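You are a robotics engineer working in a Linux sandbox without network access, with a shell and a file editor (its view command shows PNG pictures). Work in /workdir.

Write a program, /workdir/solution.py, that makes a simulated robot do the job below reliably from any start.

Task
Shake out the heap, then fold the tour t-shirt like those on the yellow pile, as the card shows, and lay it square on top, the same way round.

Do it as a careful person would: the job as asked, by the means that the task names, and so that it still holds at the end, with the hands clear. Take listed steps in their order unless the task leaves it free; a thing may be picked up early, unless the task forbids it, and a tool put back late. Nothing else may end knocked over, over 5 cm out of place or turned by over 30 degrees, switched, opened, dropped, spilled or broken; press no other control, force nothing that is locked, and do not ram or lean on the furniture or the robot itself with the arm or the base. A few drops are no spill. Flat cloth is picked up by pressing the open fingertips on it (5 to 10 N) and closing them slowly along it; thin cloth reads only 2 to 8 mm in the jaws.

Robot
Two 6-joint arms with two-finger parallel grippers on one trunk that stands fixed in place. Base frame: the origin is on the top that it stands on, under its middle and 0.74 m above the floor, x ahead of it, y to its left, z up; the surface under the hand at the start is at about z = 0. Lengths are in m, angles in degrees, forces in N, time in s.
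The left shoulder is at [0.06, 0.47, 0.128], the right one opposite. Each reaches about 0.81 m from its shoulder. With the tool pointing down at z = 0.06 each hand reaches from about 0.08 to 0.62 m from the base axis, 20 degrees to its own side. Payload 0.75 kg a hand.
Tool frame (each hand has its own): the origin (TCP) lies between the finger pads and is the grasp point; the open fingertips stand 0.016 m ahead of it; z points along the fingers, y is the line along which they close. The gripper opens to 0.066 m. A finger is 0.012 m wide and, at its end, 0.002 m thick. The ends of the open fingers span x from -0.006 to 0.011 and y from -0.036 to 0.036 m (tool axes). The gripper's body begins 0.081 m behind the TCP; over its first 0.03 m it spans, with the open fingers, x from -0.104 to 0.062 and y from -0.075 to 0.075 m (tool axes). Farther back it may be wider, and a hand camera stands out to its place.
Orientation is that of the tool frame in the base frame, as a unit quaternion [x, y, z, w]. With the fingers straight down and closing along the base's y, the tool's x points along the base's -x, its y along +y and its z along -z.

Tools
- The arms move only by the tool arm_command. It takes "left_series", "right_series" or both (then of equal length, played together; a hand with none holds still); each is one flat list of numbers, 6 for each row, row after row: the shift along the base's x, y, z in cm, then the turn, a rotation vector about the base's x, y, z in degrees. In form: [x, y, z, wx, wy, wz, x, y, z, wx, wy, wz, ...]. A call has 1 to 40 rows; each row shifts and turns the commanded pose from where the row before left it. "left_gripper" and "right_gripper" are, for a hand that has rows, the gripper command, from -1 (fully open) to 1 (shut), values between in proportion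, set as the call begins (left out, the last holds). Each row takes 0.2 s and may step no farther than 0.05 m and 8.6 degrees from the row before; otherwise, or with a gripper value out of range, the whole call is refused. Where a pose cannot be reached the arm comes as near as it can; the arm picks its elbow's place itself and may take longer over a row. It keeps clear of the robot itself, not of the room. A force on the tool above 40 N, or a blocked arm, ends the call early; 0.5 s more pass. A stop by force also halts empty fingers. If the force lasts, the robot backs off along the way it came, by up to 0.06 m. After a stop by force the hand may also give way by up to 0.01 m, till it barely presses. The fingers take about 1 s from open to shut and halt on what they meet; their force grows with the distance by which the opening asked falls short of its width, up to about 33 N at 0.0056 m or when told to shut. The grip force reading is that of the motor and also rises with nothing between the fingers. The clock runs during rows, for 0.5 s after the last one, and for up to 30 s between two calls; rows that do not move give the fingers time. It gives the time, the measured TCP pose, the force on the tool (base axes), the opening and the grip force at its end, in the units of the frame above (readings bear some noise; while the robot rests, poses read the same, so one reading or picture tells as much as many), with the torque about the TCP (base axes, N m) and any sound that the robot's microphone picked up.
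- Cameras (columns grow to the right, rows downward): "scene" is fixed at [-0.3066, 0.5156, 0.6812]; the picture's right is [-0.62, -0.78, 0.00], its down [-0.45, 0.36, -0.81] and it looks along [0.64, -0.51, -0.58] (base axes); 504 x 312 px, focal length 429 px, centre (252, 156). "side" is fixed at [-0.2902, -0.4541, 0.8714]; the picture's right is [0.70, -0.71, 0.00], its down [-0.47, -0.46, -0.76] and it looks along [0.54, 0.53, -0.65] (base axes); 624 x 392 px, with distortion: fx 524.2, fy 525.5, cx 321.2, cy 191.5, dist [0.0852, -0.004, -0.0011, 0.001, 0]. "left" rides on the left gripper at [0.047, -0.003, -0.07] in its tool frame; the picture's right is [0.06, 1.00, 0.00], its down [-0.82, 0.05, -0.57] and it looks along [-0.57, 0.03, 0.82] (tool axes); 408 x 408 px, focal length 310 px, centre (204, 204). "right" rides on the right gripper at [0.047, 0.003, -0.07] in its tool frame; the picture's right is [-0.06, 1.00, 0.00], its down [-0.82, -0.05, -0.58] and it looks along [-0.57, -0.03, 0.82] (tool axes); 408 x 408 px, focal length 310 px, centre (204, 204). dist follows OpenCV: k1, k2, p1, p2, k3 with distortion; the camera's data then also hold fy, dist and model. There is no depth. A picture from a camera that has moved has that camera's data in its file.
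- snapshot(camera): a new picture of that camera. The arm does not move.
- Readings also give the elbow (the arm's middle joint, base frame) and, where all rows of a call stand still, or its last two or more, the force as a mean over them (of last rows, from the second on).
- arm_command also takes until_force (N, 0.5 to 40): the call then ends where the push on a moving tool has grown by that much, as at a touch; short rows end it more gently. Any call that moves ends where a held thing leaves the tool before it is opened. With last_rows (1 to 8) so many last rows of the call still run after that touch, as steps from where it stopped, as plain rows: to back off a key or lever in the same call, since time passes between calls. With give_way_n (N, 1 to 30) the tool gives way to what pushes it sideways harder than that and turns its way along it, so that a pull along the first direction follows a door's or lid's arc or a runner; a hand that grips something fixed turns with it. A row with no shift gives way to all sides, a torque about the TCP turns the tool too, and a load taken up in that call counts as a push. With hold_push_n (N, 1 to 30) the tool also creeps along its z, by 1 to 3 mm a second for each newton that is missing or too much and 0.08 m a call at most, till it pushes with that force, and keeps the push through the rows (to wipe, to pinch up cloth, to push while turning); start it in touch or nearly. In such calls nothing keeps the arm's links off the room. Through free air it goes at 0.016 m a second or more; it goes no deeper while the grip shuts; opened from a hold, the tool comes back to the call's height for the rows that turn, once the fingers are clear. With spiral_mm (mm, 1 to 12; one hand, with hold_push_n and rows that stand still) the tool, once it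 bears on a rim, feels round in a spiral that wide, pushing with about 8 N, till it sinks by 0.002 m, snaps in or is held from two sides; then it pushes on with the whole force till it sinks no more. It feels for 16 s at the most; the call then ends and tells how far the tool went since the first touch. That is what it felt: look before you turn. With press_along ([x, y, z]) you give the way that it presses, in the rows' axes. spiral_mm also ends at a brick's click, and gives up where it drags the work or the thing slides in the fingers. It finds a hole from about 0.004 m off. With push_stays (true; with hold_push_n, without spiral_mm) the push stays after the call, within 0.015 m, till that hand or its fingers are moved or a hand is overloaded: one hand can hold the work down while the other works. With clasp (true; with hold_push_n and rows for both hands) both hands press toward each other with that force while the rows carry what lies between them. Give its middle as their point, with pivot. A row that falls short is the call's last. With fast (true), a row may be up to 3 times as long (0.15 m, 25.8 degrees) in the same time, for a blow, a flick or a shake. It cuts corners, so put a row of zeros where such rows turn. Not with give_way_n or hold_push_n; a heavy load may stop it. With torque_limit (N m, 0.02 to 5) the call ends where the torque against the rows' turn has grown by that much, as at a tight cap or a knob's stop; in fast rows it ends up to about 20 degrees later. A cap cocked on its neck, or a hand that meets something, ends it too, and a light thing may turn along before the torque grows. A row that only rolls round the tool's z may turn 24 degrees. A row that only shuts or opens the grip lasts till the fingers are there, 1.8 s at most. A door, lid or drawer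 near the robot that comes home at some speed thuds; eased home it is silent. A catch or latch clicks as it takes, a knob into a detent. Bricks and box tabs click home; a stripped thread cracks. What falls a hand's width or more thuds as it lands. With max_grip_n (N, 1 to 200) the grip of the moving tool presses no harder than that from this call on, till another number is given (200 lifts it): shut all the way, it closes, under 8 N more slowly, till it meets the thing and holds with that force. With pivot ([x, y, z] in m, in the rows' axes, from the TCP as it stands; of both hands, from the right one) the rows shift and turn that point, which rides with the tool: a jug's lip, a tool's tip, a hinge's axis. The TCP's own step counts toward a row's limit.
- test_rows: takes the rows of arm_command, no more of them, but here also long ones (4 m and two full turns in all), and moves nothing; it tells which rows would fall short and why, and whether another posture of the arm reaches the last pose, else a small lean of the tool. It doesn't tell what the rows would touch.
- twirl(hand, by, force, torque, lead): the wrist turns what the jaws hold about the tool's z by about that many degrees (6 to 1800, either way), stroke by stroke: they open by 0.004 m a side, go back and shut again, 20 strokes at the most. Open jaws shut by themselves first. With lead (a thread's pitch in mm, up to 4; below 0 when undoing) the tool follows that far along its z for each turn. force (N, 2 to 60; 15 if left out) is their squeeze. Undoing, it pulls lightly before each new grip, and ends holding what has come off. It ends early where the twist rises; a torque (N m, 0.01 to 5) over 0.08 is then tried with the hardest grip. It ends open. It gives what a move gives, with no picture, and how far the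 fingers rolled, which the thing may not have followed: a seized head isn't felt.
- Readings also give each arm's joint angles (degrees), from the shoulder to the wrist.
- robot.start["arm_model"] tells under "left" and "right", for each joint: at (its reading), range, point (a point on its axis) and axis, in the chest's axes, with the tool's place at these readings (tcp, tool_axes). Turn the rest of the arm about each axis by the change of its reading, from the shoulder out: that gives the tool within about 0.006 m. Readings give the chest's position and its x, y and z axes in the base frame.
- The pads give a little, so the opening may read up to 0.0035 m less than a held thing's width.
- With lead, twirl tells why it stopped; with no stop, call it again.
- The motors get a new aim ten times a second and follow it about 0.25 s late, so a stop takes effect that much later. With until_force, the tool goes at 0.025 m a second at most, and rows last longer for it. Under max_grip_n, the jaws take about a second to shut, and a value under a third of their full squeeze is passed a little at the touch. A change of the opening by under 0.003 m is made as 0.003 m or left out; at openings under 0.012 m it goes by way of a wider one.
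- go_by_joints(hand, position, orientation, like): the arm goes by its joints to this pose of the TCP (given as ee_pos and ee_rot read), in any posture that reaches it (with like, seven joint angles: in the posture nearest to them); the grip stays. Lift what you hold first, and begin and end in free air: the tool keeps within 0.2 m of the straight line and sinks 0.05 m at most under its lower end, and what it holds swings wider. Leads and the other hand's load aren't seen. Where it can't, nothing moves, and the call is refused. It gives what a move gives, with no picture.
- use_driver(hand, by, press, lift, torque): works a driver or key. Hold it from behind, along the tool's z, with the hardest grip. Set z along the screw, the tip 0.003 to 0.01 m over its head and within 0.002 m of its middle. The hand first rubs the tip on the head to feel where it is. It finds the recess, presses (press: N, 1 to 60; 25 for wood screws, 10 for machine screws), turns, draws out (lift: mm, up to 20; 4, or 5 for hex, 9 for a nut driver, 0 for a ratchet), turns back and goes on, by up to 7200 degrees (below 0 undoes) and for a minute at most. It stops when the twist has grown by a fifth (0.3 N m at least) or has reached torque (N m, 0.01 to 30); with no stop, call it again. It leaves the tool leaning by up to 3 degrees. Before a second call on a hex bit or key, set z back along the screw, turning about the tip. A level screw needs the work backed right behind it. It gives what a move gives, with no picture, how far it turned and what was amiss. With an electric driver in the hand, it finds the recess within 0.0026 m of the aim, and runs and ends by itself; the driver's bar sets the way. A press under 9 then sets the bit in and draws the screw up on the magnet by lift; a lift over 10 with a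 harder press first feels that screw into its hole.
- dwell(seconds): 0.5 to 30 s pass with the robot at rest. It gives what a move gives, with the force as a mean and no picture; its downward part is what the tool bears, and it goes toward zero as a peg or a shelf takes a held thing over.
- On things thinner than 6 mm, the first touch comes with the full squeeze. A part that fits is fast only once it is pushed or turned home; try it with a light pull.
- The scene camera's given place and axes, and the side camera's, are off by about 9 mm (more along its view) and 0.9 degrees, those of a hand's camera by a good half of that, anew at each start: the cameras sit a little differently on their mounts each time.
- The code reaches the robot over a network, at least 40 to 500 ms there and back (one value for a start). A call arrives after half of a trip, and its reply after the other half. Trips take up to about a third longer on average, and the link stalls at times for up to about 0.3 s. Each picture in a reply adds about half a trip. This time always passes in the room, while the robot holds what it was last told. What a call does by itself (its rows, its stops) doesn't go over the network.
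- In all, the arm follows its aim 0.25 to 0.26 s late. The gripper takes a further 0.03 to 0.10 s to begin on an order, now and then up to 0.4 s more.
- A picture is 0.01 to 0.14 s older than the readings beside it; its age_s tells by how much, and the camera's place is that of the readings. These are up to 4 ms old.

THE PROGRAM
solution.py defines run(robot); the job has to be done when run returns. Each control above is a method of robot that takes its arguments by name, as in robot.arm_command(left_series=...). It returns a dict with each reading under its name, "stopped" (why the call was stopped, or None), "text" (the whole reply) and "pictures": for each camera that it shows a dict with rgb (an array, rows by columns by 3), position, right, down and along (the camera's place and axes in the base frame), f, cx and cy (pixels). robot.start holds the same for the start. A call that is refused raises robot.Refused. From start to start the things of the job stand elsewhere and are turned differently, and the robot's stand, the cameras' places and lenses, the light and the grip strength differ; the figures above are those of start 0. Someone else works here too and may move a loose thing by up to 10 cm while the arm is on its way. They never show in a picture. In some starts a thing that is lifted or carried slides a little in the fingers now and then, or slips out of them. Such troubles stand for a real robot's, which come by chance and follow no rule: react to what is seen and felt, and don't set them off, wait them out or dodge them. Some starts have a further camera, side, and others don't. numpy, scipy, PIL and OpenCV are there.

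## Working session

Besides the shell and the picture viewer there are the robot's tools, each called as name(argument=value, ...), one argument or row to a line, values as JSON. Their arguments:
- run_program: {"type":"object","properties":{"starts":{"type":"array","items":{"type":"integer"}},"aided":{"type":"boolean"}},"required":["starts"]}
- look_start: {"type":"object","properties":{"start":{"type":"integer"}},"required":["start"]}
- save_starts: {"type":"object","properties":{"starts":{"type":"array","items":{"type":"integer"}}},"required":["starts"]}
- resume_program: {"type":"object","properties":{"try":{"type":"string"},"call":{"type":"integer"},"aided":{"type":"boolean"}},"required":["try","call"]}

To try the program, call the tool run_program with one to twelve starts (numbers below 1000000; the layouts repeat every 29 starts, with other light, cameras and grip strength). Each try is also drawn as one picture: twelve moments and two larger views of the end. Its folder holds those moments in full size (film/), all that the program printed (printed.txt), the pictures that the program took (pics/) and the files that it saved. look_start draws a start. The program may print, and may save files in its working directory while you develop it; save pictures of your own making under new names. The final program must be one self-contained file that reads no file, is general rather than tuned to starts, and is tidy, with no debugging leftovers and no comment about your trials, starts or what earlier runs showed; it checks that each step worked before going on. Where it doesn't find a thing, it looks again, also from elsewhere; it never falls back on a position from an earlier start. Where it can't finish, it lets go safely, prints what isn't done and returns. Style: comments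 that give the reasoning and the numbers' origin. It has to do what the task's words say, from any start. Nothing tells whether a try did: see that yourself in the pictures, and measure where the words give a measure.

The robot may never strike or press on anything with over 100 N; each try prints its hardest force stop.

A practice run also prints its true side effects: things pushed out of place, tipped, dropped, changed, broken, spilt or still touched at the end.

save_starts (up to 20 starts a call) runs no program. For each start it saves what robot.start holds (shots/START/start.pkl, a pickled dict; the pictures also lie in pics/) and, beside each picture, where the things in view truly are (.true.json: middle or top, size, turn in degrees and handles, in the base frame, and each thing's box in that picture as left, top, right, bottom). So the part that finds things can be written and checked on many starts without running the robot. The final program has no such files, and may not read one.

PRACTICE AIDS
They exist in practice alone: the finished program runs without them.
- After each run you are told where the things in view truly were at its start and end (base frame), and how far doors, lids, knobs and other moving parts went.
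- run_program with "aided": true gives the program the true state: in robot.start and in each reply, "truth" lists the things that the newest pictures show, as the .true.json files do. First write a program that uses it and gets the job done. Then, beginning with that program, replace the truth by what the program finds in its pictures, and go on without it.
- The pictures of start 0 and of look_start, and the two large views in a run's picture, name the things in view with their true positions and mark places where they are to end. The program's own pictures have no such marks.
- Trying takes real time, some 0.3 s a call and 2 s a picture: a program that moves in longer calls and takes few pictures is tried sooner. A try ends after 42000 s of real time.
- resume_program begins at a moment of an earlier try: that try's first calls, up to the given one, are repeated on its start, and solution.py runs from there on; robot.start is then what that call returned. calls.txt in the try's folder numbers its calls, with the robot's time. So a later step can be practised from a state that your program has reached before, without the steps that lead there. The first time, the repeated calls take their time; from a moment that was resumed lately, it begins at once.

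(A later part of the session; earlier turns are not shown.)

```bash
cd /workdir; cat src/60_hands.py src/70_job.py
```

```text
# ---------------------------------------------------------------- pinching

PRESS = 0.003       # aiming this far under the table makes the soft joints press with 5 to 10 N
RELEASE = 0.03      # wider open, low fingers would drag the cloth apart
CORNER_GRIP, CORNER_OPENING = 0.024, 0.034


class Spot:
    """A pinch: one fingertip lands on the cloth at inner, the other one the opening farther outward.

    The closing line may be skewed from that heading by the angles given, at a cost. The outer
    fingertip comes down to the height, and the inner one stays higher by the cloth's thickness.
    """

    def __init__(self, inner, outward, opening, skews, height=0.0, thickness=0.0):
        self.inner, self.outward, self.opening = np.asarray(inner, float), outward, opening
        self.skews, self.height, self.thickness = skews, height, thickness
        self.unroll = 0.0      # by how much the wrist will have to roll back afterwards

    def middle(self, skew):
        return self.inner + toward(self.outward + skew) * self.opening / 2

    def pose(self, hand, grasp, opening):
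        """The pose in which the fingers, so far open, just touch; a grasp is a skew, a flip and a lean."""
        skew, flip, lean = grasp
        tilt = min(np.degrees(self.thickness / opening), 20)
        upright = turn(at(toward(self.outward + skew + 90), 0) * tilt) @ rz(self.outward + skew + flip) @ DOWN
        return touching(hand, at(self.middle(skew), self.height), turn(upright[:, 1] * lean) @ upright, opening)

    def poses(self, hand, grasp):
        return [self.pose(hand, grasp, self.opening)]

    def closing(self, hand, grasp):
        """The steps from landing to holding, each a pose, an opening and a time."""
        # The fingers need 0.3 s to begin and shut at their full opening a second; meanwhile they sink on.
        return [(raised(self.pose(hand, grasp, self.opening), -PRESS - 0.0005), 0.0, 0.3 + self.opening / FULL_OPENING)]

    def choices(self, room, hand):
        """The grasps that are in reach, each with its cost and its pose, best first.

        The fingertips' heights are set, so the tool is free to lean about its closing line only.
        """
        found = []
        for grasp in itertools.product(self.skews, (-90, 90), range(-42, 43, 6)):
            poses, (skew, _, lean) = self.poses(hand, grasp), grasp
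            if all(abs(p[5]) < 166 and beyond(hand, p) == 0 and not cramped(hand, p)
                   and room.gap({hand: p}) > room.MARGIN for p in poses):
                later = abs(poses[0][5] + skew - self.unroll)
                winding = 0.05 * (abs(poses[0][5]) + later) + max(later - 160, 0)
                found.append((abs(skew) + lean**2 / 30 + winding, grasp, poses[0]))
        return sorted(found, key=lambda f: f[0])


class Step(Spot):
    """A pinch across the step from a thin layer up to a thick stack; each fingertip drags only what it bears on.

    To keep the outer one bearing, the jaws close by stages and tilt more at each.
    """

    def middle(self, skew):
        return super().middle(0)

    def poses(self, hand, grasp):
        return [self.pose(hand, grasp, w) for w in np.linspace(self.opening, 0.008, 4)]

    def closing(self, hand, grasp):
        stages = zip(self.poses(hand, grasp), np.linspace(self.opening, 0.008, 4))
        return [(raised(pose, -PRESS), w, ROW) if w > 0.01 else (raised(pose, -PRESS), 0.0, 3 * ROW)
                for pose, w in stages][1:]


def edge_spot(point, outward, grip, thickness, height=0.0):
    """A pinch across a straight edge, which lifts all its plies as a small flap and leaves no lasting crease.

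    One fingertip lands by grip inside the edge, the other one clear of it.
    """
    return Spot(point - toward(outward) * grip, outward, min(grip + 0.01, FULL_OPENING), range(-50, 51, 10),
                height, thickness)


def corner_spot(tip, pointing, line=None):
    """A pinch across the edge at a corner; at best square to the line to the other hand, if that is given."""
    outward = pointing if line is None else pointing + wrap(2 * (line + 90 - pointing)) / 2
    skews = [s for s in range(-165, 166, 15) if abs(outward + s - pointing) <= 75]
    return Spot(tip - CORNER_GRIP * toward(pointing), outward, CORNER_OPENING, skews)


def bound_for(spots, ends):
    """Tell the spots of both hands where they will be carried to."""
    turned = wrap(heading(ends["left"] - ends["right"]) - heading(spots["left"].inner - spots["right"].inner))
    for hand, spot in spots.items():
        spot.unroll = turned - bearing(hand, ends[hand]) + bearing(hand, spot.inner)
    return spots


def grasps_for(room, spots):
    """The best grasps for one hand's spot or both hands' spots, or None if there are none."""
    options = [[(cost, h, grasp, room.balls(h, pose)) for cost, grasp, pose in s.choices(room, h)]
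               for h, s in spots.items()]
    for choice in sorted(itertools.product(*options), key=lambda c: sum(option[0] for option in c)):
        if room.between(*(option[3] for option in choice)) > room.MARGIN:
            return {hand: grasp for _, hand, grasp, _ in choice}
    return None


def backward_lean(hand, point, way, most):
    """The lean that points the fingers as far back from a heading as the arm reaches; leaning across it helps."""
    local = rz(bearing(hand, point))[:2, :2]
    across = toward(way + 90) * np.sign(toward(way + 90) @ local[:, 0])
    leans = [side * across - back * toward(way) for back in range(most, -46, -5) for side in (0, ACROSS / 2, ACROSS)]
    return next((lean for lean in leans if beyond(hand, place(point + TIP * UP, *(lean @ local)), 3) == 0), leans[-1])


ACROSS = 30


class Hands:
    """Pinching cloth, carrying it and letting it go."""

    def __init__(self, arms):
        self.arms = arms
        self.pinched, self.held = {}, {}      # the poses and the fingertips' places at the last pinch

    def land(self, spots):
        """Press the open fingertips on their spots; a hand with no spot keeps out of the way."""
        arms = self.arms
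        grasps = grasps_for(arms.room, spots)
        if grasps is None:
            raise Trouble("the cloth is out of reach")
        poses = {h: s.poses(h, grasps[h])[0] for h, s in spots.items()}

        def higher(height):
            return {h: raised(p, height) for h, p in poses.items()}

        move, above = arms.move(), higher(0.09)
        if len(poses) == 2 and length(poses["left"][:2] - poses["right"][:2]) < 0.27:
            # A rolling wrist trails the rest of its arm, so the hands finish rolling well apart.
            move.to({h: p + np.r_[0.05 * unit(p[:2] - above[OTHER[h]][:2]), 0.03, 0, 0, 0] for h, p in above.items()})
            move.wait(2 * ROW).to(above, rows=2)
        else:
            move.to({**{h: PARK[h] for h in HANDS if not arms.holds(h)}, **above})
        move.straight(higher(0.012), 2).straight(higher(0.001 - PRESS), 1).wait(ROW)
        if move.run({h: s.opening for h, s in spots.items()}):
            raise Missed("a hand met something on its way to the cloth")
        return grasps

    def pinch(self, spots):
        arms, grasps = self.arms, self.land(spots)
        for step in zip(*(s.closing(h, grasps[h]) for h, s in spots.items())):
            poses, openings, seconds = zip(*step)
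            arms.move().straight(dict(zip(spots, poses)), round(max(seconds) / ROW)).run(dict(zip(spots, openings)))
        self.pinched = dict(arms.pose)
        self.held = {h: (p[:3] + TIP * axes_of(h, p)[:, 2])[:2] for h, p in self.pinched.items()}
        if not all(map(arms.holds, spots)):
            raise Missed("a pinch came up empty")

    def check(self, *hands):
        if self.arms.reply["stopped"] or not all(map(self.arms.holds, hands)):
            raise Trouble(self.arms.reply["stopped"] or "the cloth has slipped out")

    def skew(self, hand, line):
        """By how much the closing line at the pinch was off square to a heading."""
        return wrap(2 * (heading(axes_of(hand, self.pinched[hand])[:, 1]) - line - 90)) / 2

    def carrying(self, hand, xy, z, turned=0.0, lean=(0.0, 0.0)):
        """The pose with the fingertips at xy and z, turned by so much since the pinch.

        lean is the way in which the fingers point, seen from above, times their angle from upright.
        """
        first = self.pinched[hand]
        roll = np.clip(first[5] + bearing(hand, xy) - bearing(hand, first) - turned, -165, 165)
        pose = eased(hand, place(at(xy, z + TIP), *(lean @ rz(bearing(hand, xy))[:2, :2]), roll))
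        pose[:3] += TIP * (-UP - axes_of(hand, pose)[:, 2])
        return pose

    def pair(self, centre, way, span, z, tilt=0.0, leans=(0.0, 0.0), squared=1.0):
        """Poses for both hands, the left one lying toward way from the right one and higher by tilt.

        The share squared of the pinches' skew is rolled out, so that the jaws lie flat on hanging cloth.
        """
        room, line = self.arms.room, heading(self.held["left"] - self.held["right"])
        half = np.sqrt(span**2 - tilt**2) * toward(way) / 2
        # The grippers are wider than a folded shirt, so close together they have to lean apart.
        for apart in range(0, 40, 2):
            poses = {h: self.carrying(h, centre + k * half, z + k * tilt / 2, wrap(way - line) - squared * self.skew(h, line),
                                      lean - k * apart * toward(way))
                     for h, k, lean in zip(HANDS, (1, -1), np.broadcast_to(leans, (2, 2)))}
            if room.between(*(room.balls(h, p) for h, p in poses.items())) > 1.5 * room.MARGIN:
                break
        return poses

    def let_go(self, hands=HANDS, sweep=None):
        """Open a little and draw the fingers back off the cloth; a sweep before that unrolls the flap they held."""
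        arms = self.arms
        low = [h for h in hands if arms.pose[h][2] < 0.14 or arms.opening[h] == 0]
        if low:
            move = arms.move().wait(ROW)
            if sweep is not None:
                move.wait(ROW).by(sweep, low, rows=2)
            move.to({h: move.last[h][:3] - 0.05 * axes_of(h, arms.pose[h])[:, 2] for h in low}, rows=2)
            move.by(UP * 0.07, low, rows=1).run({h: max(arms.opening[h], RELEASE) for h in low})
# --------------------------------------------------------------------- job

# Poses from which the two hand cameras together see all of the table between pile, card and edge.
LOOK = {"left": place((0.37, 0.31, 0.49), 38, -9, -162), "right": place((0.18, -0.04, 0.48), 48, 24, 148)}
LEFT_LOOK = place((0.22, 0.26, 0.55), 46, -18, -153)      # the most that the left one sees alone
PARK = {"left": place((0.35, 0.42, 0.3), roll=-90), "right": place((0.28, -0.33, 0.3), roll=90)}
# Views of the table with much lean and roll between them, which the calibration needs.
SURVEY = {"left": [place((0.3, 0.3, 0.25), -20), place((0.33, 0.1, 0.22), -10), place((0.33, 0.1, 0.22), roll=-80),
                   place((0.2, 0.2, 0.42), 30, 0, -165), place((0.45, 0.44, 0.42), 35, 0, -165), LOOK["left"]],
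          "right": [place((0.3, -0.35, 0.25), -20), place((0.3, -0.2, 0.22), -10), place((0.3, -0.2, 0.22), roll=80),
                    place((0.33, -0.17, 0.42), 30, 0, 165), place((0.1, -0.22, 0.42), 30, 0, 165), LOOK["right"]]}


class OutOfSight(Trouble):
    """No cloth lies on the table beside the pile."""


class Job:
    """The robot's arms, eyes and hands, and what they have found on the table."""

    def __init__(self, robot):
        self.arms = Arms(robot)
        self.eyes, self.hands = Eyes(self.arms), Hands(self.arms)
        self.table = None
        self.last_look = None, []       # the arms' reply at the last look, and its pictures

    def seconds(self):
        return self.arms.reply["time_s"]

    def survey(self):
        """Calibrate, and find the pile, the card and the free table."""
        pictures = []
        for poses in zip(*SURVEY.values()):
            self.arms.move().to(dict(zip(HANDS, poses))).run()
            pictures += self.eyes.snap(*HANDS)
        fixed = self.eyes.snap(*self.eyes.fixed)
        self.fit = self.arms.calibration.fit(pictures + fixed)
        self.arms.update_poses()
        self.eyes.learn_wood(pictures + fixed)
        top = self.eyes.top(pictures)
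        # The pile covers more of the table than the heap does, and shows its print.
        places = [GRID[mask].mean(axis=0) for mask in patches(top.yellow) if area(mask) > 0.015]
        self.table = Table(self.find_pile(places), top)
        self.arms.room = self.table.room

    def find_pile(self, places):
        """Look at each place from two sides, and from two more if need be."""
        for xy in places:
            pictures = []
            for picture in self.views_of(xy):
                pictures.append(picture)
                try:
                    pile = Pile(self.eyes, pictures)
                except Trouble:
                    continue
                if 0.8 * SHIRT_LENGTH < 2 * pile.length < 1.2 * SHIRT_LENGTH:
                    return pile
        raise Trouble("the pile is not found")

    def check_pile(self):
        """Whether the pile's own print shows; if that has moved, the pile is measured again."""
        old = self.table.pile
        pictures, label = self.print_near(old.lie.origin)
        if label is None or abs(label[2] - old.height) > 0.008:
            return False
        if length(label - old.label) > 0.01:
            pile = Pile(self.eyes, pictures)
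            # Where the shirt touches the pile they look like one, and only the print's shift is known.
            if max(abs(pile.width - old.width), abs(pile.length - old.length)) > 0.01:
                pile.width, pile.length = old.width, old.length
                pile.lie = Lie(old.lie.origin + (label - old.label)[:2], old.lie.way)
            self.table = Table(pile, self.table.top)
            self.arms.room = self.table.room
        return True

    def troubled(self, trouble):
        pass

    def print_near(self, xy):
        """Pictures of a place, and the middle of the print that they show there, or None."""
        pictures = []
        for picture in self.views_of(xy):
            pictures.append(picture)
            label = Pile.find_label(self.eyes, pictures)
            if label is not None:
                break
        return pictures, label

    def shirt_in(self, pictures, z=0.003):
        top = self.eyes.top(pictures, z)
        found = patches(top.yellow & ~self.table.pile.mask(0.015))
        if not found or area(found[0]) < 0.002:
            raise OutOfSight("the shirt is not in sight")
        return Patch(found[0], top)

    def look(self, z=0.003):
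        """Let go and look from above at the shirt, whose edges lie at about the height z."""
        if self.last_look[0] is not self.arms.reply:
            self.hands.let_go()
            self.arms.move().to(LOOK).run({h: FULL_OPENING for h in HANDS})
            self.last_look = self.arms.reply, self.eyes.snap(*HANDS)
        return self.shirt_in(self.last_look[1], z)

    def look_past_right_hand(self):
        """Let go with the left hand only, and look at the shirt with its camera."""
        self.hands.let_go(["left"])
        self.arms.move().to({"left": LEFT_LOOK}).run({"left": FULL_OPENING})
        return self.shirt_in(self.eyes.snap("left", *self.eyes.fixed))

    def views_of(self, xy):
        """Pictures of a place on the pile by the right hand's camera, from one side after the other."""
        self.hands.let_go()
        for shift in ((0.08, 0.02), (-0.06, 0.0), (0.02, 0.08), (0.06, -0.06)):
            pose = viewing("right", at(xy + shift, 0.38), at(xy, 0.04), 160)
            self.arms.move().to({"left": PARK["left"], "right": pose}).run({"right": FULL_OPENING})
            yield self.eyes.snap("right")[0]
```

```bash
cd /workdir; cat src/72_spread.py
```

```text
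# --------------------------------------------------------------- spreading

# Of each side of the shirt, the right hand takes the hem corner and the left hand the sleeve tip.
CORNER = {"right": HEM, "left": SLEEVE}
OUTWARD = {"right": toward(-45), "left": toward(13)}
# Laying down by two hands, row by row: the share of the way that is made, and the height as a share
# of the hanging length. The hands come straight down till the cloth's lower end lies on the table,
# and then go forward about as fast as they sink, so that it is neither dragged nor piled up.
LAYING = np.array([[0, 1.16], [0, 1.065], [0, 0.97], [0, 0.87], [0, 0.775], [0.083, 0.715], [0.167, 0.655],
                   [0.25, 0.59], [0.333, 0.53], [0.417, 0.47], [0.5, 0.41], [0.583, 0.355], [0.667, 0.305],
                   [0.75, 0.25], [0.833, 0.195], [0.917, 0.145], [1, 0.09], [1, 0.025]])
DIAGONAL = length(SLEEVE + HEM * (1, -1))       # from a sleeve's tip to the opposite hem corner: no line is longer
TRAIL_VIEW = viewing("right", np.array([0.32, -0.14, 0.28]), np.array([0.33, 0.03, 0]), -35)


class Spread:
    """What is seen of the shirt: how its flat part lies, and how well its corners show."""

    def __init__(self, patch, guess=None):
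        self.patch = patch
        self.lie = SHIRT.refined(guess, patch) if guess else SHIRT.fitted(patch, range(0, 360, 4))
        self.misses = SHIRT.misses(self.lie, patch)[0]
        self.matched = SHIRT.matched(self.lie, patch)
        # A heap comes to 0.4 at most by this count, a shirt that lies half open to 0.55 at least.
        self.recognised = SHIRT.likeness(self.lie, patch) + 2.5 * area(patch.mask) > 0.5
        inked = ~patch.top.yellow & patch.mask & (length(GRID - self.lie.place(PRINT)) < 0.07)
        self.face_up = area(inked) > 0.002      # the disc covers 0.005 square metres
        self.tips, self.showing = {}, {}
        for key in itertools.product(HANDS, (1, -1)):
            self.tips[key], self.showing[key] = self.corner(*key)

    def corner(self, hand, side):
        """The tip that stands for a corner, and from 0 to 1 how near its place and how square it is."""
        due = self.lie.place(CORNER[hand] * (side, 1))
        tip = self.patch.tip_toward(self.lie.axes @ (OUTWARD[hand] * (side, 1)), due, 0.09)
        if tip is None:
            return due, 0.0
        return tip, np.exp(-(length(tip - due) / 0.06)**2) * self.patch.squareness(tip)

    def miss_near(self, uv, within):
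        """How far the cloth's edge is from the pattern's, on average round a place of the pattern."""
        return self.misses[length(SHIRT.points - uv) < within].mean()

    def flat(self):
        """Collar and hem lie straight, as they will show or be pinched; the corners can still be drawn out."""
        return (area(self.patch.mask) > 0.9 * cv2.contourArea(SHIRT.corners.astype(np.float32))
                and self.miss_near((0, SHIRT_LENGTH), 0.13) < 0.009 and self.miss_near((0, 0), 0.1) < 0.014
                and min(self.showing.values()) > 0.35)

    def spot(self, hand, side, line=None):
        tip = self.tips[hand, side]
        return corner_spot(tip, self.patch.outward_at(tip), line)


class Spreader:
    """Gets the shirt from a heap to lying flat and face down.

    Whatever a hanging cloth is held by, a corner hangs lowest. So one hand finds the ends of a
    diagonal; laid down by these the shirt shows a whole side, and laid down by that it is flat.
    """

    def __init__(self, job):
        self.job, self.arms, self.hands = job, job.arms, job.hands
        self.laid = []      # where the hands were when they last laid the shirt down
        self.progress = []      # how much of the outline matched, step by step, since the last diagonal
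        self.turned = False

    def free_x(self, y, gap):
        """How far ahead a thing may be at y if it is to keep this gap from the card."""
        xs = np.arange(0.36, 0.62, 0.005)
        blocked = sample(self.job.table.space, np.c_[xs, np.full(len(xs), y)]) < 0
        return (xs[blocked.argmax()] if blocked.any() else xs[-1]) - gap

    def trail(self, hanging):
        """Hang the shirt from the left hand, shake it and lay it toward +y; returns a spot at its loose end."""
        first = np.array([min(0.33, self.free_x(0, 0.16)), -0.05])
        way = np.array([0.03, hanging + 0.06])      # longer than the cloth, which draws it straight
        roll = np.clip(self.arms.pose["left"][5], -120, 0)
        move = self.arms.move().by(UP * 0.07, ["left"], CALM)
        move.to({"left": place(at(first, 0.605), 40, 0, roll), "right": PARK["right"]})
        for _ in range(2):
            move.by(-UP * 0.13, ["left"], rows=1).by(UP * 0.13, ["left"], rows=1)
        move.wait(2 * ROW).to({"left": place(at(first + 0.08 * way, hanging - 0.03), 30, 0, roll)})
        move.to({"left": place(at(first + 0.5 * way, hanging / 2), 0, 0, roll)})
        move.to({"left": at(first + 0.87 * way, 0.07), "right": TRAIL_VIEW})
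        move.to({"left": at(first + way, 0.035)}, CALM).run()
        self.hands.check("left")
        self.laid = [self.arms.pose["left"][:2]]
        cloth = self.job.shirt_in(self.job.eyes.snap("right"))
        tip = cloth.farthest_from(self.laid[0])
        return corner_spot(tip, cloth.outward_at(tip))

    def shake_out(self, height):
        """Take the heap in the middle with wide open fingers; held there, it hangs some 0.4 m long."""
        middle = self.job.look().centre
        self.hands.pinch({"left": Spot(middle - (FULL_OPENING / 2, 0), 0, FULL_OPENING, range(-30, 31, 15), height)})
        return self.trail(0.42)

    def take_back(self):
        """Lift a badly laid shirt off the pile by the part that lies nearest to the left arm."""
        pile = self.job.table.pile
        spots = [Spot(pile.lie.place((u, v)), pile.lie.way, 0.05, range(-90, 91, 15), pile.height + PRESS)
                 for u in (-0.05, 0, 0.05) for v in (0.04, 0, -0.04)]
        self.hands.let_go()
        for spot in sorted(spots, key=lambda s: length(s.inner - SHOULDER["left"][:2])):
            if spot.choices(self.arms.room, "left"):
                self.hands.pinch({"left": spot})
                self.arms.move().by(UP * 0.35, ["left"], CALM).run()
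                return self.trail(0.45)
        raise Trouble("the shirt on the pile is out of reach")

    def stretch(self, spot):
        """Go from one lowest corner to the next till the trail is a diagonal, and lay the shirt down by its ends."""
        for tries_left in (2, 1, 0):
            self.hands.let_go()
            self.hands.pinch({"left": spot})
            spot = self.trail(DIAGONAL - CORNER_GRIP)
            # Hems and cuffs curl, which takes some 3 cm off a trail.
            whole = length(spot.inner - self.laid[0]) > DIAGONAL - 2 * CORNER_GRIP - 0.036
            if (whole or not tries_left) and spot.choices(self.arms.room, "right"):
                self.hands.pinch({"right": spot})
                return self.lay_by_diagonal()

    def hang(self, span, depth, squared):
        """Hang the shirt, depth long, from both hands and shake it."""
        hands = self.hands
        high, line = np.array([0.32, 0.11 if squared else 0.15]), hands.held["left"] - hands.held["right"]
        move = self.arms.move().by(UP * 0.07, speed=CALM)
        move.to(hands.pair((high + hands.held["right"] + line / 2) / 2, 88 + wrap(heading(line) - 88) / 3,
                           min(span, length(line)), 0.6 * depth, squared=squared))
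        move.to(hands.pair(high, 88, span, 1.14 * depth, squared=squared))
        for _ in range(2):
            move.by(-UP * 0.1, rows=1).by(UP * 0.1, rows=1)
        move.wait(3 * ROW).run()
        hands.check(*HANDS)

    def lay(self, span, depth, first, last, squared):
        """Lay the hanging shirt down; first and last are the middle between the hands and their line's heading."""
        move = self.arms.move()
        for k, (made, height) in enumerate(LAYING):
            turned = min(made * (2.5 - 1.5 * made), 1)      # the line is straight before much cloth is down
            x, y, way = np.add(first, np.subtract(last, first) * (made, made, turned))
            # A sleeve sticks out farther than a hem corner, so the left hand is the higher one.
            tilt = 0.07 * min(height, 1) * squared
            move.to(self.hands.pair(np.array([x, y]), way, span, height * depth, tilt, squared=squared),
                    rows=1 if k else 5)
        move.run()
        self.hands.check(*HANDS)
        self.laid = [self.arms.pose[h][:2] for h in HANDS]

    def lay_by_diagonal(self):
        """Laid down from a diagonal, the shirt shows the sleeve that is on the side of the held hem corner."""
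        held = self.hands.held
        span = min(length(held["left"] - held["right"]) + 0.015, DIAGONAL - 2 * CORNER_GRIP)
        last = np.array([min(0.42, self.free_x(-0.05, 0.085)), -0.05]) + span / 2 * toward(82)
        self.hang(span, 0.33, 0)
        self.lay(span, 0.33, (0.16, 0.14, 78), (*last, 82), 0)
        self.progress = []
        # If it is the right hand that has the hem corner, it keeps it, and the left takes that sleeve.
        seen = Spread(self.job.look_past_right_hand())
        for side in (1, -1):
            spot = self.side_spots(seen, side)["left"]
            near = length(seen.lie.place(HEM * (side, 1)) - self.arms.pose["right"][:2]) < 0.14
            if seen.recognised and near and seen.showing["left", side] > 0.2 and spot.choices(self.arms.room, "left"):
                self.progress.append(seen.matched)
                self.hands.pinch({"left": spot})
                return self.lay_by_side()
        self.laid = self.laid[:1]       # else it has a sleeve, and that is the tip to go on from

    def side_ends(self):
        """Where the fingertips are when the shirt has been laid out by its far side."""
        return {h: self.job.table.layout.place(CORNER[h] - CORNER_GRIP * OUTWARD[h]) for h in HANDS}

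    def side_spots(self, seen, side):
        line = heading(seen.tips["left", side] - seen.tips["right", side])
        return bound_for({h: seen.spot(h, side, line) for h in HANDS}, self.side_ends())

    def lay_by_side(self):
        ends, held = self.side_ends(), self.hands.held
        line, depth = ends["left"] - ends["right"], SLEEVE[0] + HEM[0]
        span = min(length(held["left"] - held["right"]) + 0.02, length(line) + 0.006)
        self.hang(span, depth, 1)
        self.lay(span, depth, (0.04, 0.12, 104), (*(ends["right"] + line / 2), heading(line)), 1)
        self.hands.let_go(sweep=at(0.03 * toward(-15), 0))

    def by_a_side(self, seen):
        """Lay the shirt out again by the side whose corners show best, if one does."""
        gains = [seen.matched - m for m in self.progress]
        if len(gains) > 3 and gains[-4] < 0.1:
            return False
        # The side that is held ends as side 1, so the shirt turns over when it is held by side -1.
        # That is wanted when the print is up, and worth a try when the last step gained nothing.
        stuck = bool(gains) and abs(gains[-1]) < 0.12 and not self.turned
        wanted = -1 if seen.face_up or stuck else 1
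        worth = {s: seen.showing["right", s] * np.sqrt(seen.showing["left", s]) for s in (1, -1)}
        for side in sorted(worth, key=lambda s: -worth[s] * ((3 if stuck else 1.7) if s == wanted else 1)):
            spots = self.side_spots(seen, side)
            if worth[side] > 0.3 and grasps_for(self.arms.room, spots):
                self.progress.append(seen.matched)
                self.turned = side < 0
                self.hands.pinch(spots)
                self.lay_by_side()
                return True
        return False

    def by_a_sleeve(self, seen):
        """From a sleeve's tip, the opposite hem corner hangs lowest."""
        for side in sorted((1, -1), key=lambda s: -seen.showing["left", s]):
            spot = seen.spot("left", side)
            if seen.showing["left", side] > 0.5 and spot.choices(self.arms.room, "left"):
                self.stretch(spot)
                return True
        return False

    def by_a_tip(self, patch):
        """What lies farthest from where the shirt was last held is a corner."""
        held = np.linspace(self.laid[0], self.laid[-1], 20)
        for tip in patch.edge[np.argsort(-cKDTree(held).query(patch.edge)[0])][::10]:
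            spot = corner_spot(tip, patch.outward_at(tip))
            if spot.choices(self.arms.room, "left"):
                return self.stretch(spot)
        raise Trouble("the shirt is out of reach")

    def done(self, seen):
        return seen.flat() and not seen.face_up and abs(wrap(seen.lie.way - self.job.table.layout.way)) < 15

    def step(self, seen):
        """One step toward flat, by the shortest way that what is seen allows."""
        if not self.laid:
            # The heap is some 7 cm high; each pinch that misses it goes deeper.
            self.stretch(retried(self.shake_out, (0.05, 0.03, 0.012)))
        elif not (seen.recognised and (self.by_a_side(seen) or self.by_a_sleeve(seen))):
            self.by_a_tip(seen.patch)
```

```bash
cd /workdir; cat src/74_fold.py src/76_stack.py src/78_run.py; cat dev/goD.py dev/build.py dev/tryB.py
```

```text
# ----------------------------------------------------------------- folding

TAPER = 0.020       # each side is folded in this much more at the hem, where a narrow flap would spring back
SIDE_LOOP = {"right": -0.005, "left": 0.01}   # cloth that a fold's rounding takes up
STRIP_EDGE, BUNDLE_EDGE = 0.005, 0.01       # the heights at which the folded edges are seen
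FOLD_LEAN = 45      # fingers that point back lay the cloth that they hold down forward
HEM_SHORT = 0.02   # the hem is to end this far below the collar, so that it can't show
HEM_GRIP = 0.032
COLLAR_Y = 0.11     # the right hand can pinch the bundle upright up to here
DRAG_HEIGHT, DRAG_LOSS = 0.2, 0.074     # dragged from so high, the sagging strip spans so much less than its length
SLACK = 0.0
HEM_SIDES, HEM_THICK, HEM_END, HEM_SWEEP = (-1, 1), 0.002, 0.03, (0.03, 0.0)


class Folder:
    """Folds the flat shirt as the card shows: the sides with the sleeves in, then the hem to the collar."""

    def __init__(self, job):
        self.job, self.arms, self.hands = job, job.arms, job.hands
        self.half = job.table.pile.width / 2

    def half_at(self, v):
        """Half the width that the strip is to have so far from the hem."""
        return self.half - TAPER * (1 - v / 0.455)

    def fold_side(self, guess, side):
        """Take hem corner and sleeve tip, draw them out, and carry them in an arc to their mirror images in the fold."""
        hands, seen = self.hands, Spread(self.job.look(), guess)
        lie = seen.lie
        if min(seen.showing[h, side] for h in HANDS) < 0.2:
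            raise Trouble("a corner of the shirt does not show")
        hands.pinch({h: seen.spot(h, side, lie.way) for h in HANDS})
        first, ways, normal = {}, {}, unit((0.455, -TAPER))
        for hand in HANDS:
            # The tip that is seen lies 5 mm inside the pattern's, as the cloth's corners are rounded.
            due = CORNER[hand] - 0.005 * OUTWARD[hand]
            first[hand] = hands.held[hand] + lie.place(due * (side, 1)) - seen.tips[hand, side]
            inner = due - CORNER_GRIP * OUTWARD[hand]
            mirrored = inner - normal * (2 * (inner - (self.half_at(0), 0)) @ normal - SIDE_LOOP[hand])
            ways[hand] = lie.place(mirrored * (side, 1)) - first[hand]
        move = self.arms.move()
        for angle in np.linspace(0, np.pi, 10):
            # A half circle would be 0.5 of the way high; a lower arc leaves slack, so the body is not dragged.
            made = (1 - np.cos(angle)) / 2
            move.to({h: hands.carrying(h, first[h] + made * way, 0.012 + 0.004 * made + 0.36 * length(way) * np.sin(angle),
                                       -2 * made * hands.skew(h, lie.way), -unit(way) * FOLD_LEAN * made)
                     for h, way in ways.items()}, rows=1 if angle else 2)
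        move.run()
        hands.check(*HANDS)
        return lie

    def fold_sides(self, lie):
        """The near side goes first: drawing it out takes up what slack the laying has left."""
        near = retried(lambda _: self.fold_side(lie, -1))
        seen = Spread(self.job.look(), near)
        u, v = seen.lie.local(seen.patch.points).T
        if any(abs(np.min(u[abs(v - at_v) < 0.04], initial=0) + self.half_at(at_v)) > 0.04 for at_v in (0.1, 0.25, 0.4)):
            raise Trouble("the first side is not folded along its line")
        return retried(lambda _: self.fold_side(seen.lie, 1))

    def strip(self, way):
        """The shirt with both sides in; its upper half will show, and its lower half has to fit under that."""
        strip = Oblong(self.job.look(STRIP_EDGE), way)
        spare = 2 * self.half - strip.widths
        if abs(strip.length - SHIRT_LENGTH) > 0.025 or abs(spare[5:].min()) > 0.016 + SLACK or spare.min() < -0.016 - SLACK or spare[5:].max() > 0.04 + SLACK:
            raise Trouble("the sides are not folded to the pile's width")
        return strip

    def collar_goal(self, lie):
        """Where along the strip the collar is to be drawn: toward the right arm, as far as the pile allows."""
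        table = self.job.table
        v = SHIRT_LENGTH - (lie.place((0, SHIRT_LENGTH))[1] - COLLAR_Y) / lie.axes[1, 1]
        across = np.linspace(-self.half, self.half, 9)
        while v < SHIRT_LENGTH / 2 and sample(table.space, lie.place(
                np.c_[across, np.full(9, v - table.pile.length - 0.012)])).min() < 0:
            v += 0.005
        return v

    def collar_found(self, strip, guess):
        """The middle of the strip's collar end after it has been dragged, as the fixed cameras see it."""
        edge = strip.lie.local(strip.patch.edge) - (0, strip.length)
        end = Outline(edge[edge[:, 1] > -0.08][::2], (strip.patch.normals @ strip.lie.axes)[edge[:, 1] > -0.08][::2])
        patch = self.job.shirt_in(self.job.eyes.snap(*self.job.eyes.fixed), STRIP_EDGE + 0.002)
        found = end.refined(guess, patch)
        return found.origin if end.agreement(found, patch).mean() > 0.2 else guess.origin

    def fold_hem(self, way):
        """Draw the strip back by its hem till the right hand can reach the collar, then fold it in half."""
        hands, strip = self.hands, self.strip(way)
        lie, across = strip.lie, strip.widths[0] / 2 - 0.026
        spots = {h: edge_spot(lie.place((side * across, strip.ends_at(side * across)[0])), lie.way + 180, HEM_GRIP, HEM_THICK)
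                 for h, side in zip(HANDS, HEM_SIDES)}
        hands.pinch(spots)

        def pair(v, z, leans=(0.0, 0.0)):
            return hands.pair(lie.place((0, v)), lie.way - 90 * HEM_SIDES[0], 2 * across, z, leans=leans)

        top = self.collar_goal(lie)
        back = top - (strip.length - HEM_GRIP) + DRAG_LOSS
        move = self.arms.move().to(pair(0.01, 0.06), CALM).to(pair(0.3 * back, 0.85 * DRAG_HEIGHT), CALM)
        move.to(pair(back, DRAG_HEIGHT), CALM).run()
        hands.check(*HANDS)
        # The dragged strip lies along the line from the hands to the collar, where v begins from now on.
        collar = self.collar_found(strip, Lie(lie.place((0, top)), lie.way))
        lie = Lie(collar, heading(collar - lie.place((0, back))))
        fold, last = -strip.length / 2, -HEM_SHORT - HEM_GRIP
        leans = np.array([backward_lean(h, at(lie.place((side * across, last)), HEM_END), lie.way, FOLD_LEAN)
                          for h, side in zip(HANDS, HEM_SIDES)])
        move = self.arms.move().to(pair(fold, 0.185), CALM)
        for angle in np.linspace(0, np.pi / 2, 8)[1:]:
            # The powers flatten the quarter circle, which leaves slack, so the fold is not dragged.
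            move.to(pair(fold + (last - fold) * np.sin(angle)**1.3, HEM_END + (0.185 - HEM_END) * np.cos(angle)**1.3,
                         leans * np.sin(angle)), rows=1)
        move.run()
        hands.check(*HANDS)
        hands.let_go(sweep=at(HEM_SWEEP[0] * lie.axes[:, 1], HEM_SWEEP[1]) if HEM_SWEEP else None)
        return lie.way
# ---------------------------------------------------------------- stacking

BUNDLE_U = 0.062        # the bundle is held beside the collar, so far from its middle line
HEM_DEPTHS = (0.033, 0.042, 0.026)      # how much of the hem the pinch takes, try by try
BOTH_HALVES = 0.005     # the jaws read up to 4.5 mm on one half of the bundle, and 6 mm or more on both
SHRINK = 0.021          # lifting evens out the two halves, which shortens the bundle by so much
STACK_END = 0.03


class Stacker:
    """Lays the folded shirt on the pile, and checks how it lies there."""

    def __init__(self, job):
        self.job, self.arms, self.hands = job, job.arms, job.hands
        self.lifted = False     # whether the shirt has been on its way to the pile

    def lift(self, lie, size, grip):
        """Pinch both halves at the collar end, size from the fold; returns the move that lifts them."""
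        hands, pile, hanging = self.hands, self.job.table.pile, size - grip
        opening = np.clip(grip - 0.014, 0.04, 0.06)
        spots = {h: Step(lie.place((side * BUNDLE_U, hanging)), lie.way, opening, range(-40, 41, 10), 0.001, 0.0065)
                 for h, side in zip(HANDS, (1, -1))}
        hands.pinch(bound_for(spots, {h: pile.lie.place((side * BUNDLE_U, 0.07)) for h, side in zip(HANDS, (-1, 1))}))
        if min(map(self.arms.width, HANDS)) < BOTH_HALVES:
            raise Missed("a hand has only one half of the bundle")
        self.lifted = True
        move = self.arms.move()
        # Going back toward the fold while rising peels the bundle off without dragging it.
        for share, z in ((1.05, 0.05), (0.7, 0.7 * hanging), (0.35, hanging + 0.09)):
            move.to(hands.pair(lie.place((0, share * hanging)), lie.way - 90, 2 * BUNDLE_U, z), CALM)
        return move

    def over_pile(self, v, z, lean=FOLD_LEAN, sags=(0.0, 0.0)):
        pile = self.job.table.pile
        return self.hands.pair(pile.lie.place((0, v)), pile.lie.way + 90, 2 * BUNDLE_U, pile.height + z + np.mean(sags),
                               sags[0] - sags[1], leans=-lean * pile.lie.axes[:, 1])

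    def lay(self, move, size, hanging):
        """Set the hanging bundle down fold first and go on toward the pile's collar, which brings the print up."""
        # Setting the fold down a little too far back leaves the last bit to be drawn straight.
        first, last = -size / 2 - 0.013, hanging - size / 2
        move.to(self.over_pile(0.08, hanging + 0.06, 0), CALM).to(self.over_pile(first, hanging + 0.04), CALM).run()
        self.hands.check(*HANDS)
        self.hanging()
        # From hands that are not level the bundle would hang askew.
        sags = [self.arms.sag(h) for h in HANDS]
        move = self.arms.move().to(self.over_pile(first, hanging + 0.04, sags=sags), rows=1).wait(2 * ROW)
        move.to(self.over_pile(first, hanging - 0.015, sags=sags), rows=2)
        for made in np.linspace(0, 1, 9)[1:]:
            z = STACK_END + (hanging - 0.015 - STACK_END) * (1 - made)**0.9
            move.to(self.over_pile(first + made * (last - first), z, sags=sags), rows=1)
        move.run()
        self.hands.check(*HANDS)
        self.hands.let_go()

    def hanging(self):
        pass

    def carry(self, way, depth):
        """Take the bundle from the table to the pile."""
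        bundle, pile = Oblong(self.job.look(BUNDLE_EDGE), way), self.job.table.pile
        size = np.mean([bundle.ends_at(side * BUNDLE_U)[1] for side in (1, -1)])
        if abs(size - SHRINK - pile.length) > 0.02 + SLACK or abs(bundle.widths.max() - pile.width) > 0.02 + SLACK:
            raise Trouble("the folded shirt is not of the pile's size")
        self.job.check_pile()
        # The hem's place follows from the bundle's length; the fold's rounding takes up 1 cm.
        grip = np.clip(2 * size - SHIRT_LENGTH + 0.01, 0.015, 0.06) + depth
        self.lay(self.lift(bundle.lie, size, grip), size - SHRINK, size - grip)

    def misses(self):
        """How far the print is from that of the pile, how much higher, and how far each side stands out."""
        pile = self.job.table.pile
        pictures, label = self.job.print_near(pile.lie.origin)
        if label is None:
            raise Trouble("the print does not show on top")
        uv = pile.lie.local(self.job.eyes.top(pictures, (label[2] + pile.height) / 2).cloth_at(label).points)
        offset = pile.lie.local(label[:2]) - (0, pile.length / 2 - SHIRT_LENGTH + PRINT[1])
        return offset, label[2] - pile.height, np.r_[-uv.min(axis=0), uv.max(axis=0)] - np.tile((pile.width / 2, pile.length / 2), 2)

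    def stack(self, way):
        retried(lambda depth: self.carry(way, depth), HEM_DEPTHS)
        offset, thickness, out = self.misses()
        if abs(offset).max() > 0.018 or out.max() > 0.018 or thickness > 0.04:
            raise Trouble("the shirt does not lie square on the pile")
# -------------------------------------------------------------- all in turn

MOST_SECONDS = 900


def work(job):
    """Spread, fold and stack the shirt, beginning again from what is seen whenever a step fails."""
    job.survey()
    spreader, stacker, trouble = Spreader(job), Stacker(job), None
    while job.seconds() < MOST_SECONDS:
        try:
            if trouble is not None and not isinstance(trouble, Missed) or stacker.lifted:
                trouble, lifted, stacker.lifted = None, stacker.lifted, False
                if not job.check_pile() and lifted:
                    spreader.stretch(retried(lambda _: spreader.take_back()))
            trouble, seen = None, Spread(job.look())
            if not spreader.done(seen):
                spreader.step(seen)
                continue
            folder, spreader.progress = Folder(job), []
            way = folder.fold_sides(seen.lie).way
            way = retried(lambda _: folder.fold_hem(way))
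            return stacker.stack(way)
        except OutOfSight:
            raise
        except Trouble as caught:
            trouble = caught
            job.troubled(caught)
    raise Trouble("the time is up")
A_={'HEM_SIDES':(1,-1)}; S0={'STACK_THICK':0}; SS={'STACK_SWEEP':(.025,.012)}; HI={'STACK_END':.04}; LO={'STACK_END':.022}
F_={'HEM_SHORT':-.006}
LANES={0:{**LO,**F_},28:{**A_,**LO,**SS},21:{**A_,'HEM_SWEEP':None,**HI,**F_},11:{'HEM_END':.04,**HI,**SS},8:{**A_,'HEM_END':.04,**S0,**F_},18:{'ACROSS':0,'HEM_SWEEP':(.035,.015),**S0,**SS},
 3:{**A_,'HEM_END':.022,'HEM_SWEEP':(.035,.015),**SS},1:{'HEM_END':.022,'HEM_GRIP':.026,**LO,**S0},2:{**A_,'HEM_GRIP':.026,**HI,**S0},4:{'HEM_GRIP':.038,**SS,**F_},6:{**A_,'HEM_GRIP':.038,'ACROSS':0,**LO,**F_},23:{'HEM_SWEEP':None,**HI,**SS,**F_}}
def mm(x): return (np.asarray(x)*1e3).round().astype(int).tolist()
def after(cls,name,fn,before=None):
    f=getattr(cls,name)
    def w(s,*a,**k):
        if before: before(s,*a)
        r=f(s,*a,**k)
        if fn: fn(s,r,*a)
        return r
    setattr(cls,name,w)
def watch(J,R):
    """notes and extra pictures"""
    H,A,E=J.hands,J.arms,J.eyes; pinch,let_go=H.pinch,H.let_go; J.stage='spread'; J.why=0; tr=lambda:R.truth.get('tour t-shirt')
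    def stage(n): return lambda *a:setattr(J,'stage',n if isinstance(n,str) else n(*a))
    def pinch2(spots):
        if J.why: R.note('say',J.why); J.why=0
        R.note('spots',spots={h:vars(s) for h,s in spots.items()})
        try: pinch(spots)
        finally: R.note('pinch',w={h:A.width(h) for h in spots},pose=dict(A.pose))
        if J.stage in('hem','stack','mend'): E.snap(*spots)
    def let_go2(hs=HANDS,sweep=None):
        if any(A.holds(h) for h in HANDS):
            R.note('release',w={h:A.width(h) for h in HANDS},pose=dict(A.pose))
            if J.stage in('hem','stack','mend'): E.snap(*HANDS,*E.fixed)
        let_go(hs,sweep)
    H.pinch,H.let_go=pinch2,let_go2
    def looked(s,r,*a):
        if J.fresh:
            if J.stage!='spread': E.snap(*E.fixed)
            R.note('look',J.stage,truth=tr())
    after(Job,'look',looked,lambda s,*a:setattr(J,'fresh',J.last_look[0] is not A.reply))
    after(Job,'look_past_right_hand',lambda *a:R.note('look','keep',truth=tr()))
    def surveyed(*a):
        p=J.table.pile; R.note('cal',fit=J.fit,errors=A.calibration.errors,wood=E.wood)
        R.note('pile',origin=p.lie.origin,way=p.lie.way,size=(p.width,p.length,p.height),label=p.label,layout=(J.table.layout.origin,J.table.layout.way),truth=dict(R.truth),space=J.table.space.astype(np.float16))
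    after(Job,'survey',surveyed)
    after(Job,'print_near',lambda s,r,*a:R.note('label',label=r[1],n=len(r[0])))
    after(Job,'check_pile',lambda s,r:R.note('say','pile%d'%r))
    after(Job,'troubled',lambda s,r,x:(R.note('trouble',text=str(x)),setattr(J,'stage','spread')))
    after(Spread,'__init__',lambda s,*a:R.note('spread',matched=s.matched,rec=s.recognised,up=s.face_up,lie=(s.lie.origin,s.lie.way),area=area(s.patch.mask),showing=s.showing,flat=s.flat()))
    after(Oblong,'__init__',lambda s,*a:(R.note('lie',lie=(s.lie.origin,s.lie.way),size=s.length,widths=s.widths),R.note('say','O%d%s'%(s.length*1e3,mm(s.widths[::4])))))
    for k in('by_a_side','by_a_sleeve','by_a_tip','take_back'): after(Spreader,k,None,lambda *a,k=k:setattr(J,'why',k[5:]))
    after(Spreader,'trail',lambda s,r,*a:(R.note('look','trail',truth=tr(),held=s.laid[0]),R.note('say','%d'%(1e3*length(r.inner-s.laid[0])))))
    after(Folder,'fold_side',stage(lambda s,r,g,side:'side%d'%side))
    after(Folder,'strip',stage('hem'))
    after(Folder,'collar_found',lambda s,r,st,g:(R.note('look','drag',truth=tr(),pose=dict(A.pose),collar=r,guess=g.origin),R.note('say','c%s'%mm(g.local(r)))))
    after(Stacker,'lift',None,stage(lambda s,*a:'mend' if a[-1] else 'stack'))
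    after(Stacker,'hanging',lambda *a:(E.snap(*E.fixed),R.note('look','hang',truth=tr(),pose=dict(A.pose),w={h:A.width(h) for h in HANDS})))
    f=Stacker.misses
    def misses(s):
        try: r=f(s)
        finally: E.snap(*E.fixed); R.note('look','end',truth=tr(),all=dict(R.truth))
        R.note('say','off%s th%d out%s'%(mm(r[0]),r[1]*1e3,mm(r[2]))); s.n=getattr(s,'n',0)+1
        return (r[0],1,r[2]) if s.n==1 and FORCE else r
    Stacker.misses=misses
    def step(s,seen):
        if R.t>TMAX: raise TimeoutError('tmax')
    after(Spreader,'step',None,step)
FORCE,TMAX,SLACK=True,250,.015
def job(R):
    J=Job(R); watch(J,R)
    try: work(J); R.note('say','DONE')
    except (Trouble,TimeoutError) as x: R.note('say','END '+str(x))
def run(robot):
    import traceback
    cv2.setNumThreads(1)
    R=Logged(robot); R.until=time.time()+140*60; V=LANES.get(int(os.getcwd().split('start')[-1].split('_')[0]),{}); globals().update(V); R.note('variant',V=V)
    try: job(R)
    except Exception: R.note('error',text=traceback.format_exc())
# usage: build.py runfile  -> solution.py (dev build)
import glob,sys
s=''.join(open(f).read()+'\n\n' for f in sorted(glob.glob('/workdir/src/[1-8]*.py')))
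s+=open('/workdir/dev/logged.py').read()+''.join(open('/workdir/dev/'+f).read() for f in sys.argv[1:])
s='import os\nos.environ.setdefault("OPENBLAS_NUM_THREADS","1")\n'+s
open('/workdir/solution.py','w').write(s); compile(s,'s','exec')
# tryB.py gofile "[starts]" : the dev runner on the stand-in
from ex import *
import lib
def one(n):
    exec(open(sys.argv[1]).read(),vars(lib)); F=Fake(n%29,n//29); params(F,np.random.default_rng(n)); R=Logged(F,'/tmp/f%d.pkl'%n); vars(lib).update(lib.LANES.get(n,{}))
    try: lib.job(R)
    except Exception: R.note('error',text=traceback.format_exc())
    print(n,F.warn,flush=True)
with mp.Pool(2,maxtasksperchild=1) as p: p.map(one,eval(sys.argv[2]),1)
```

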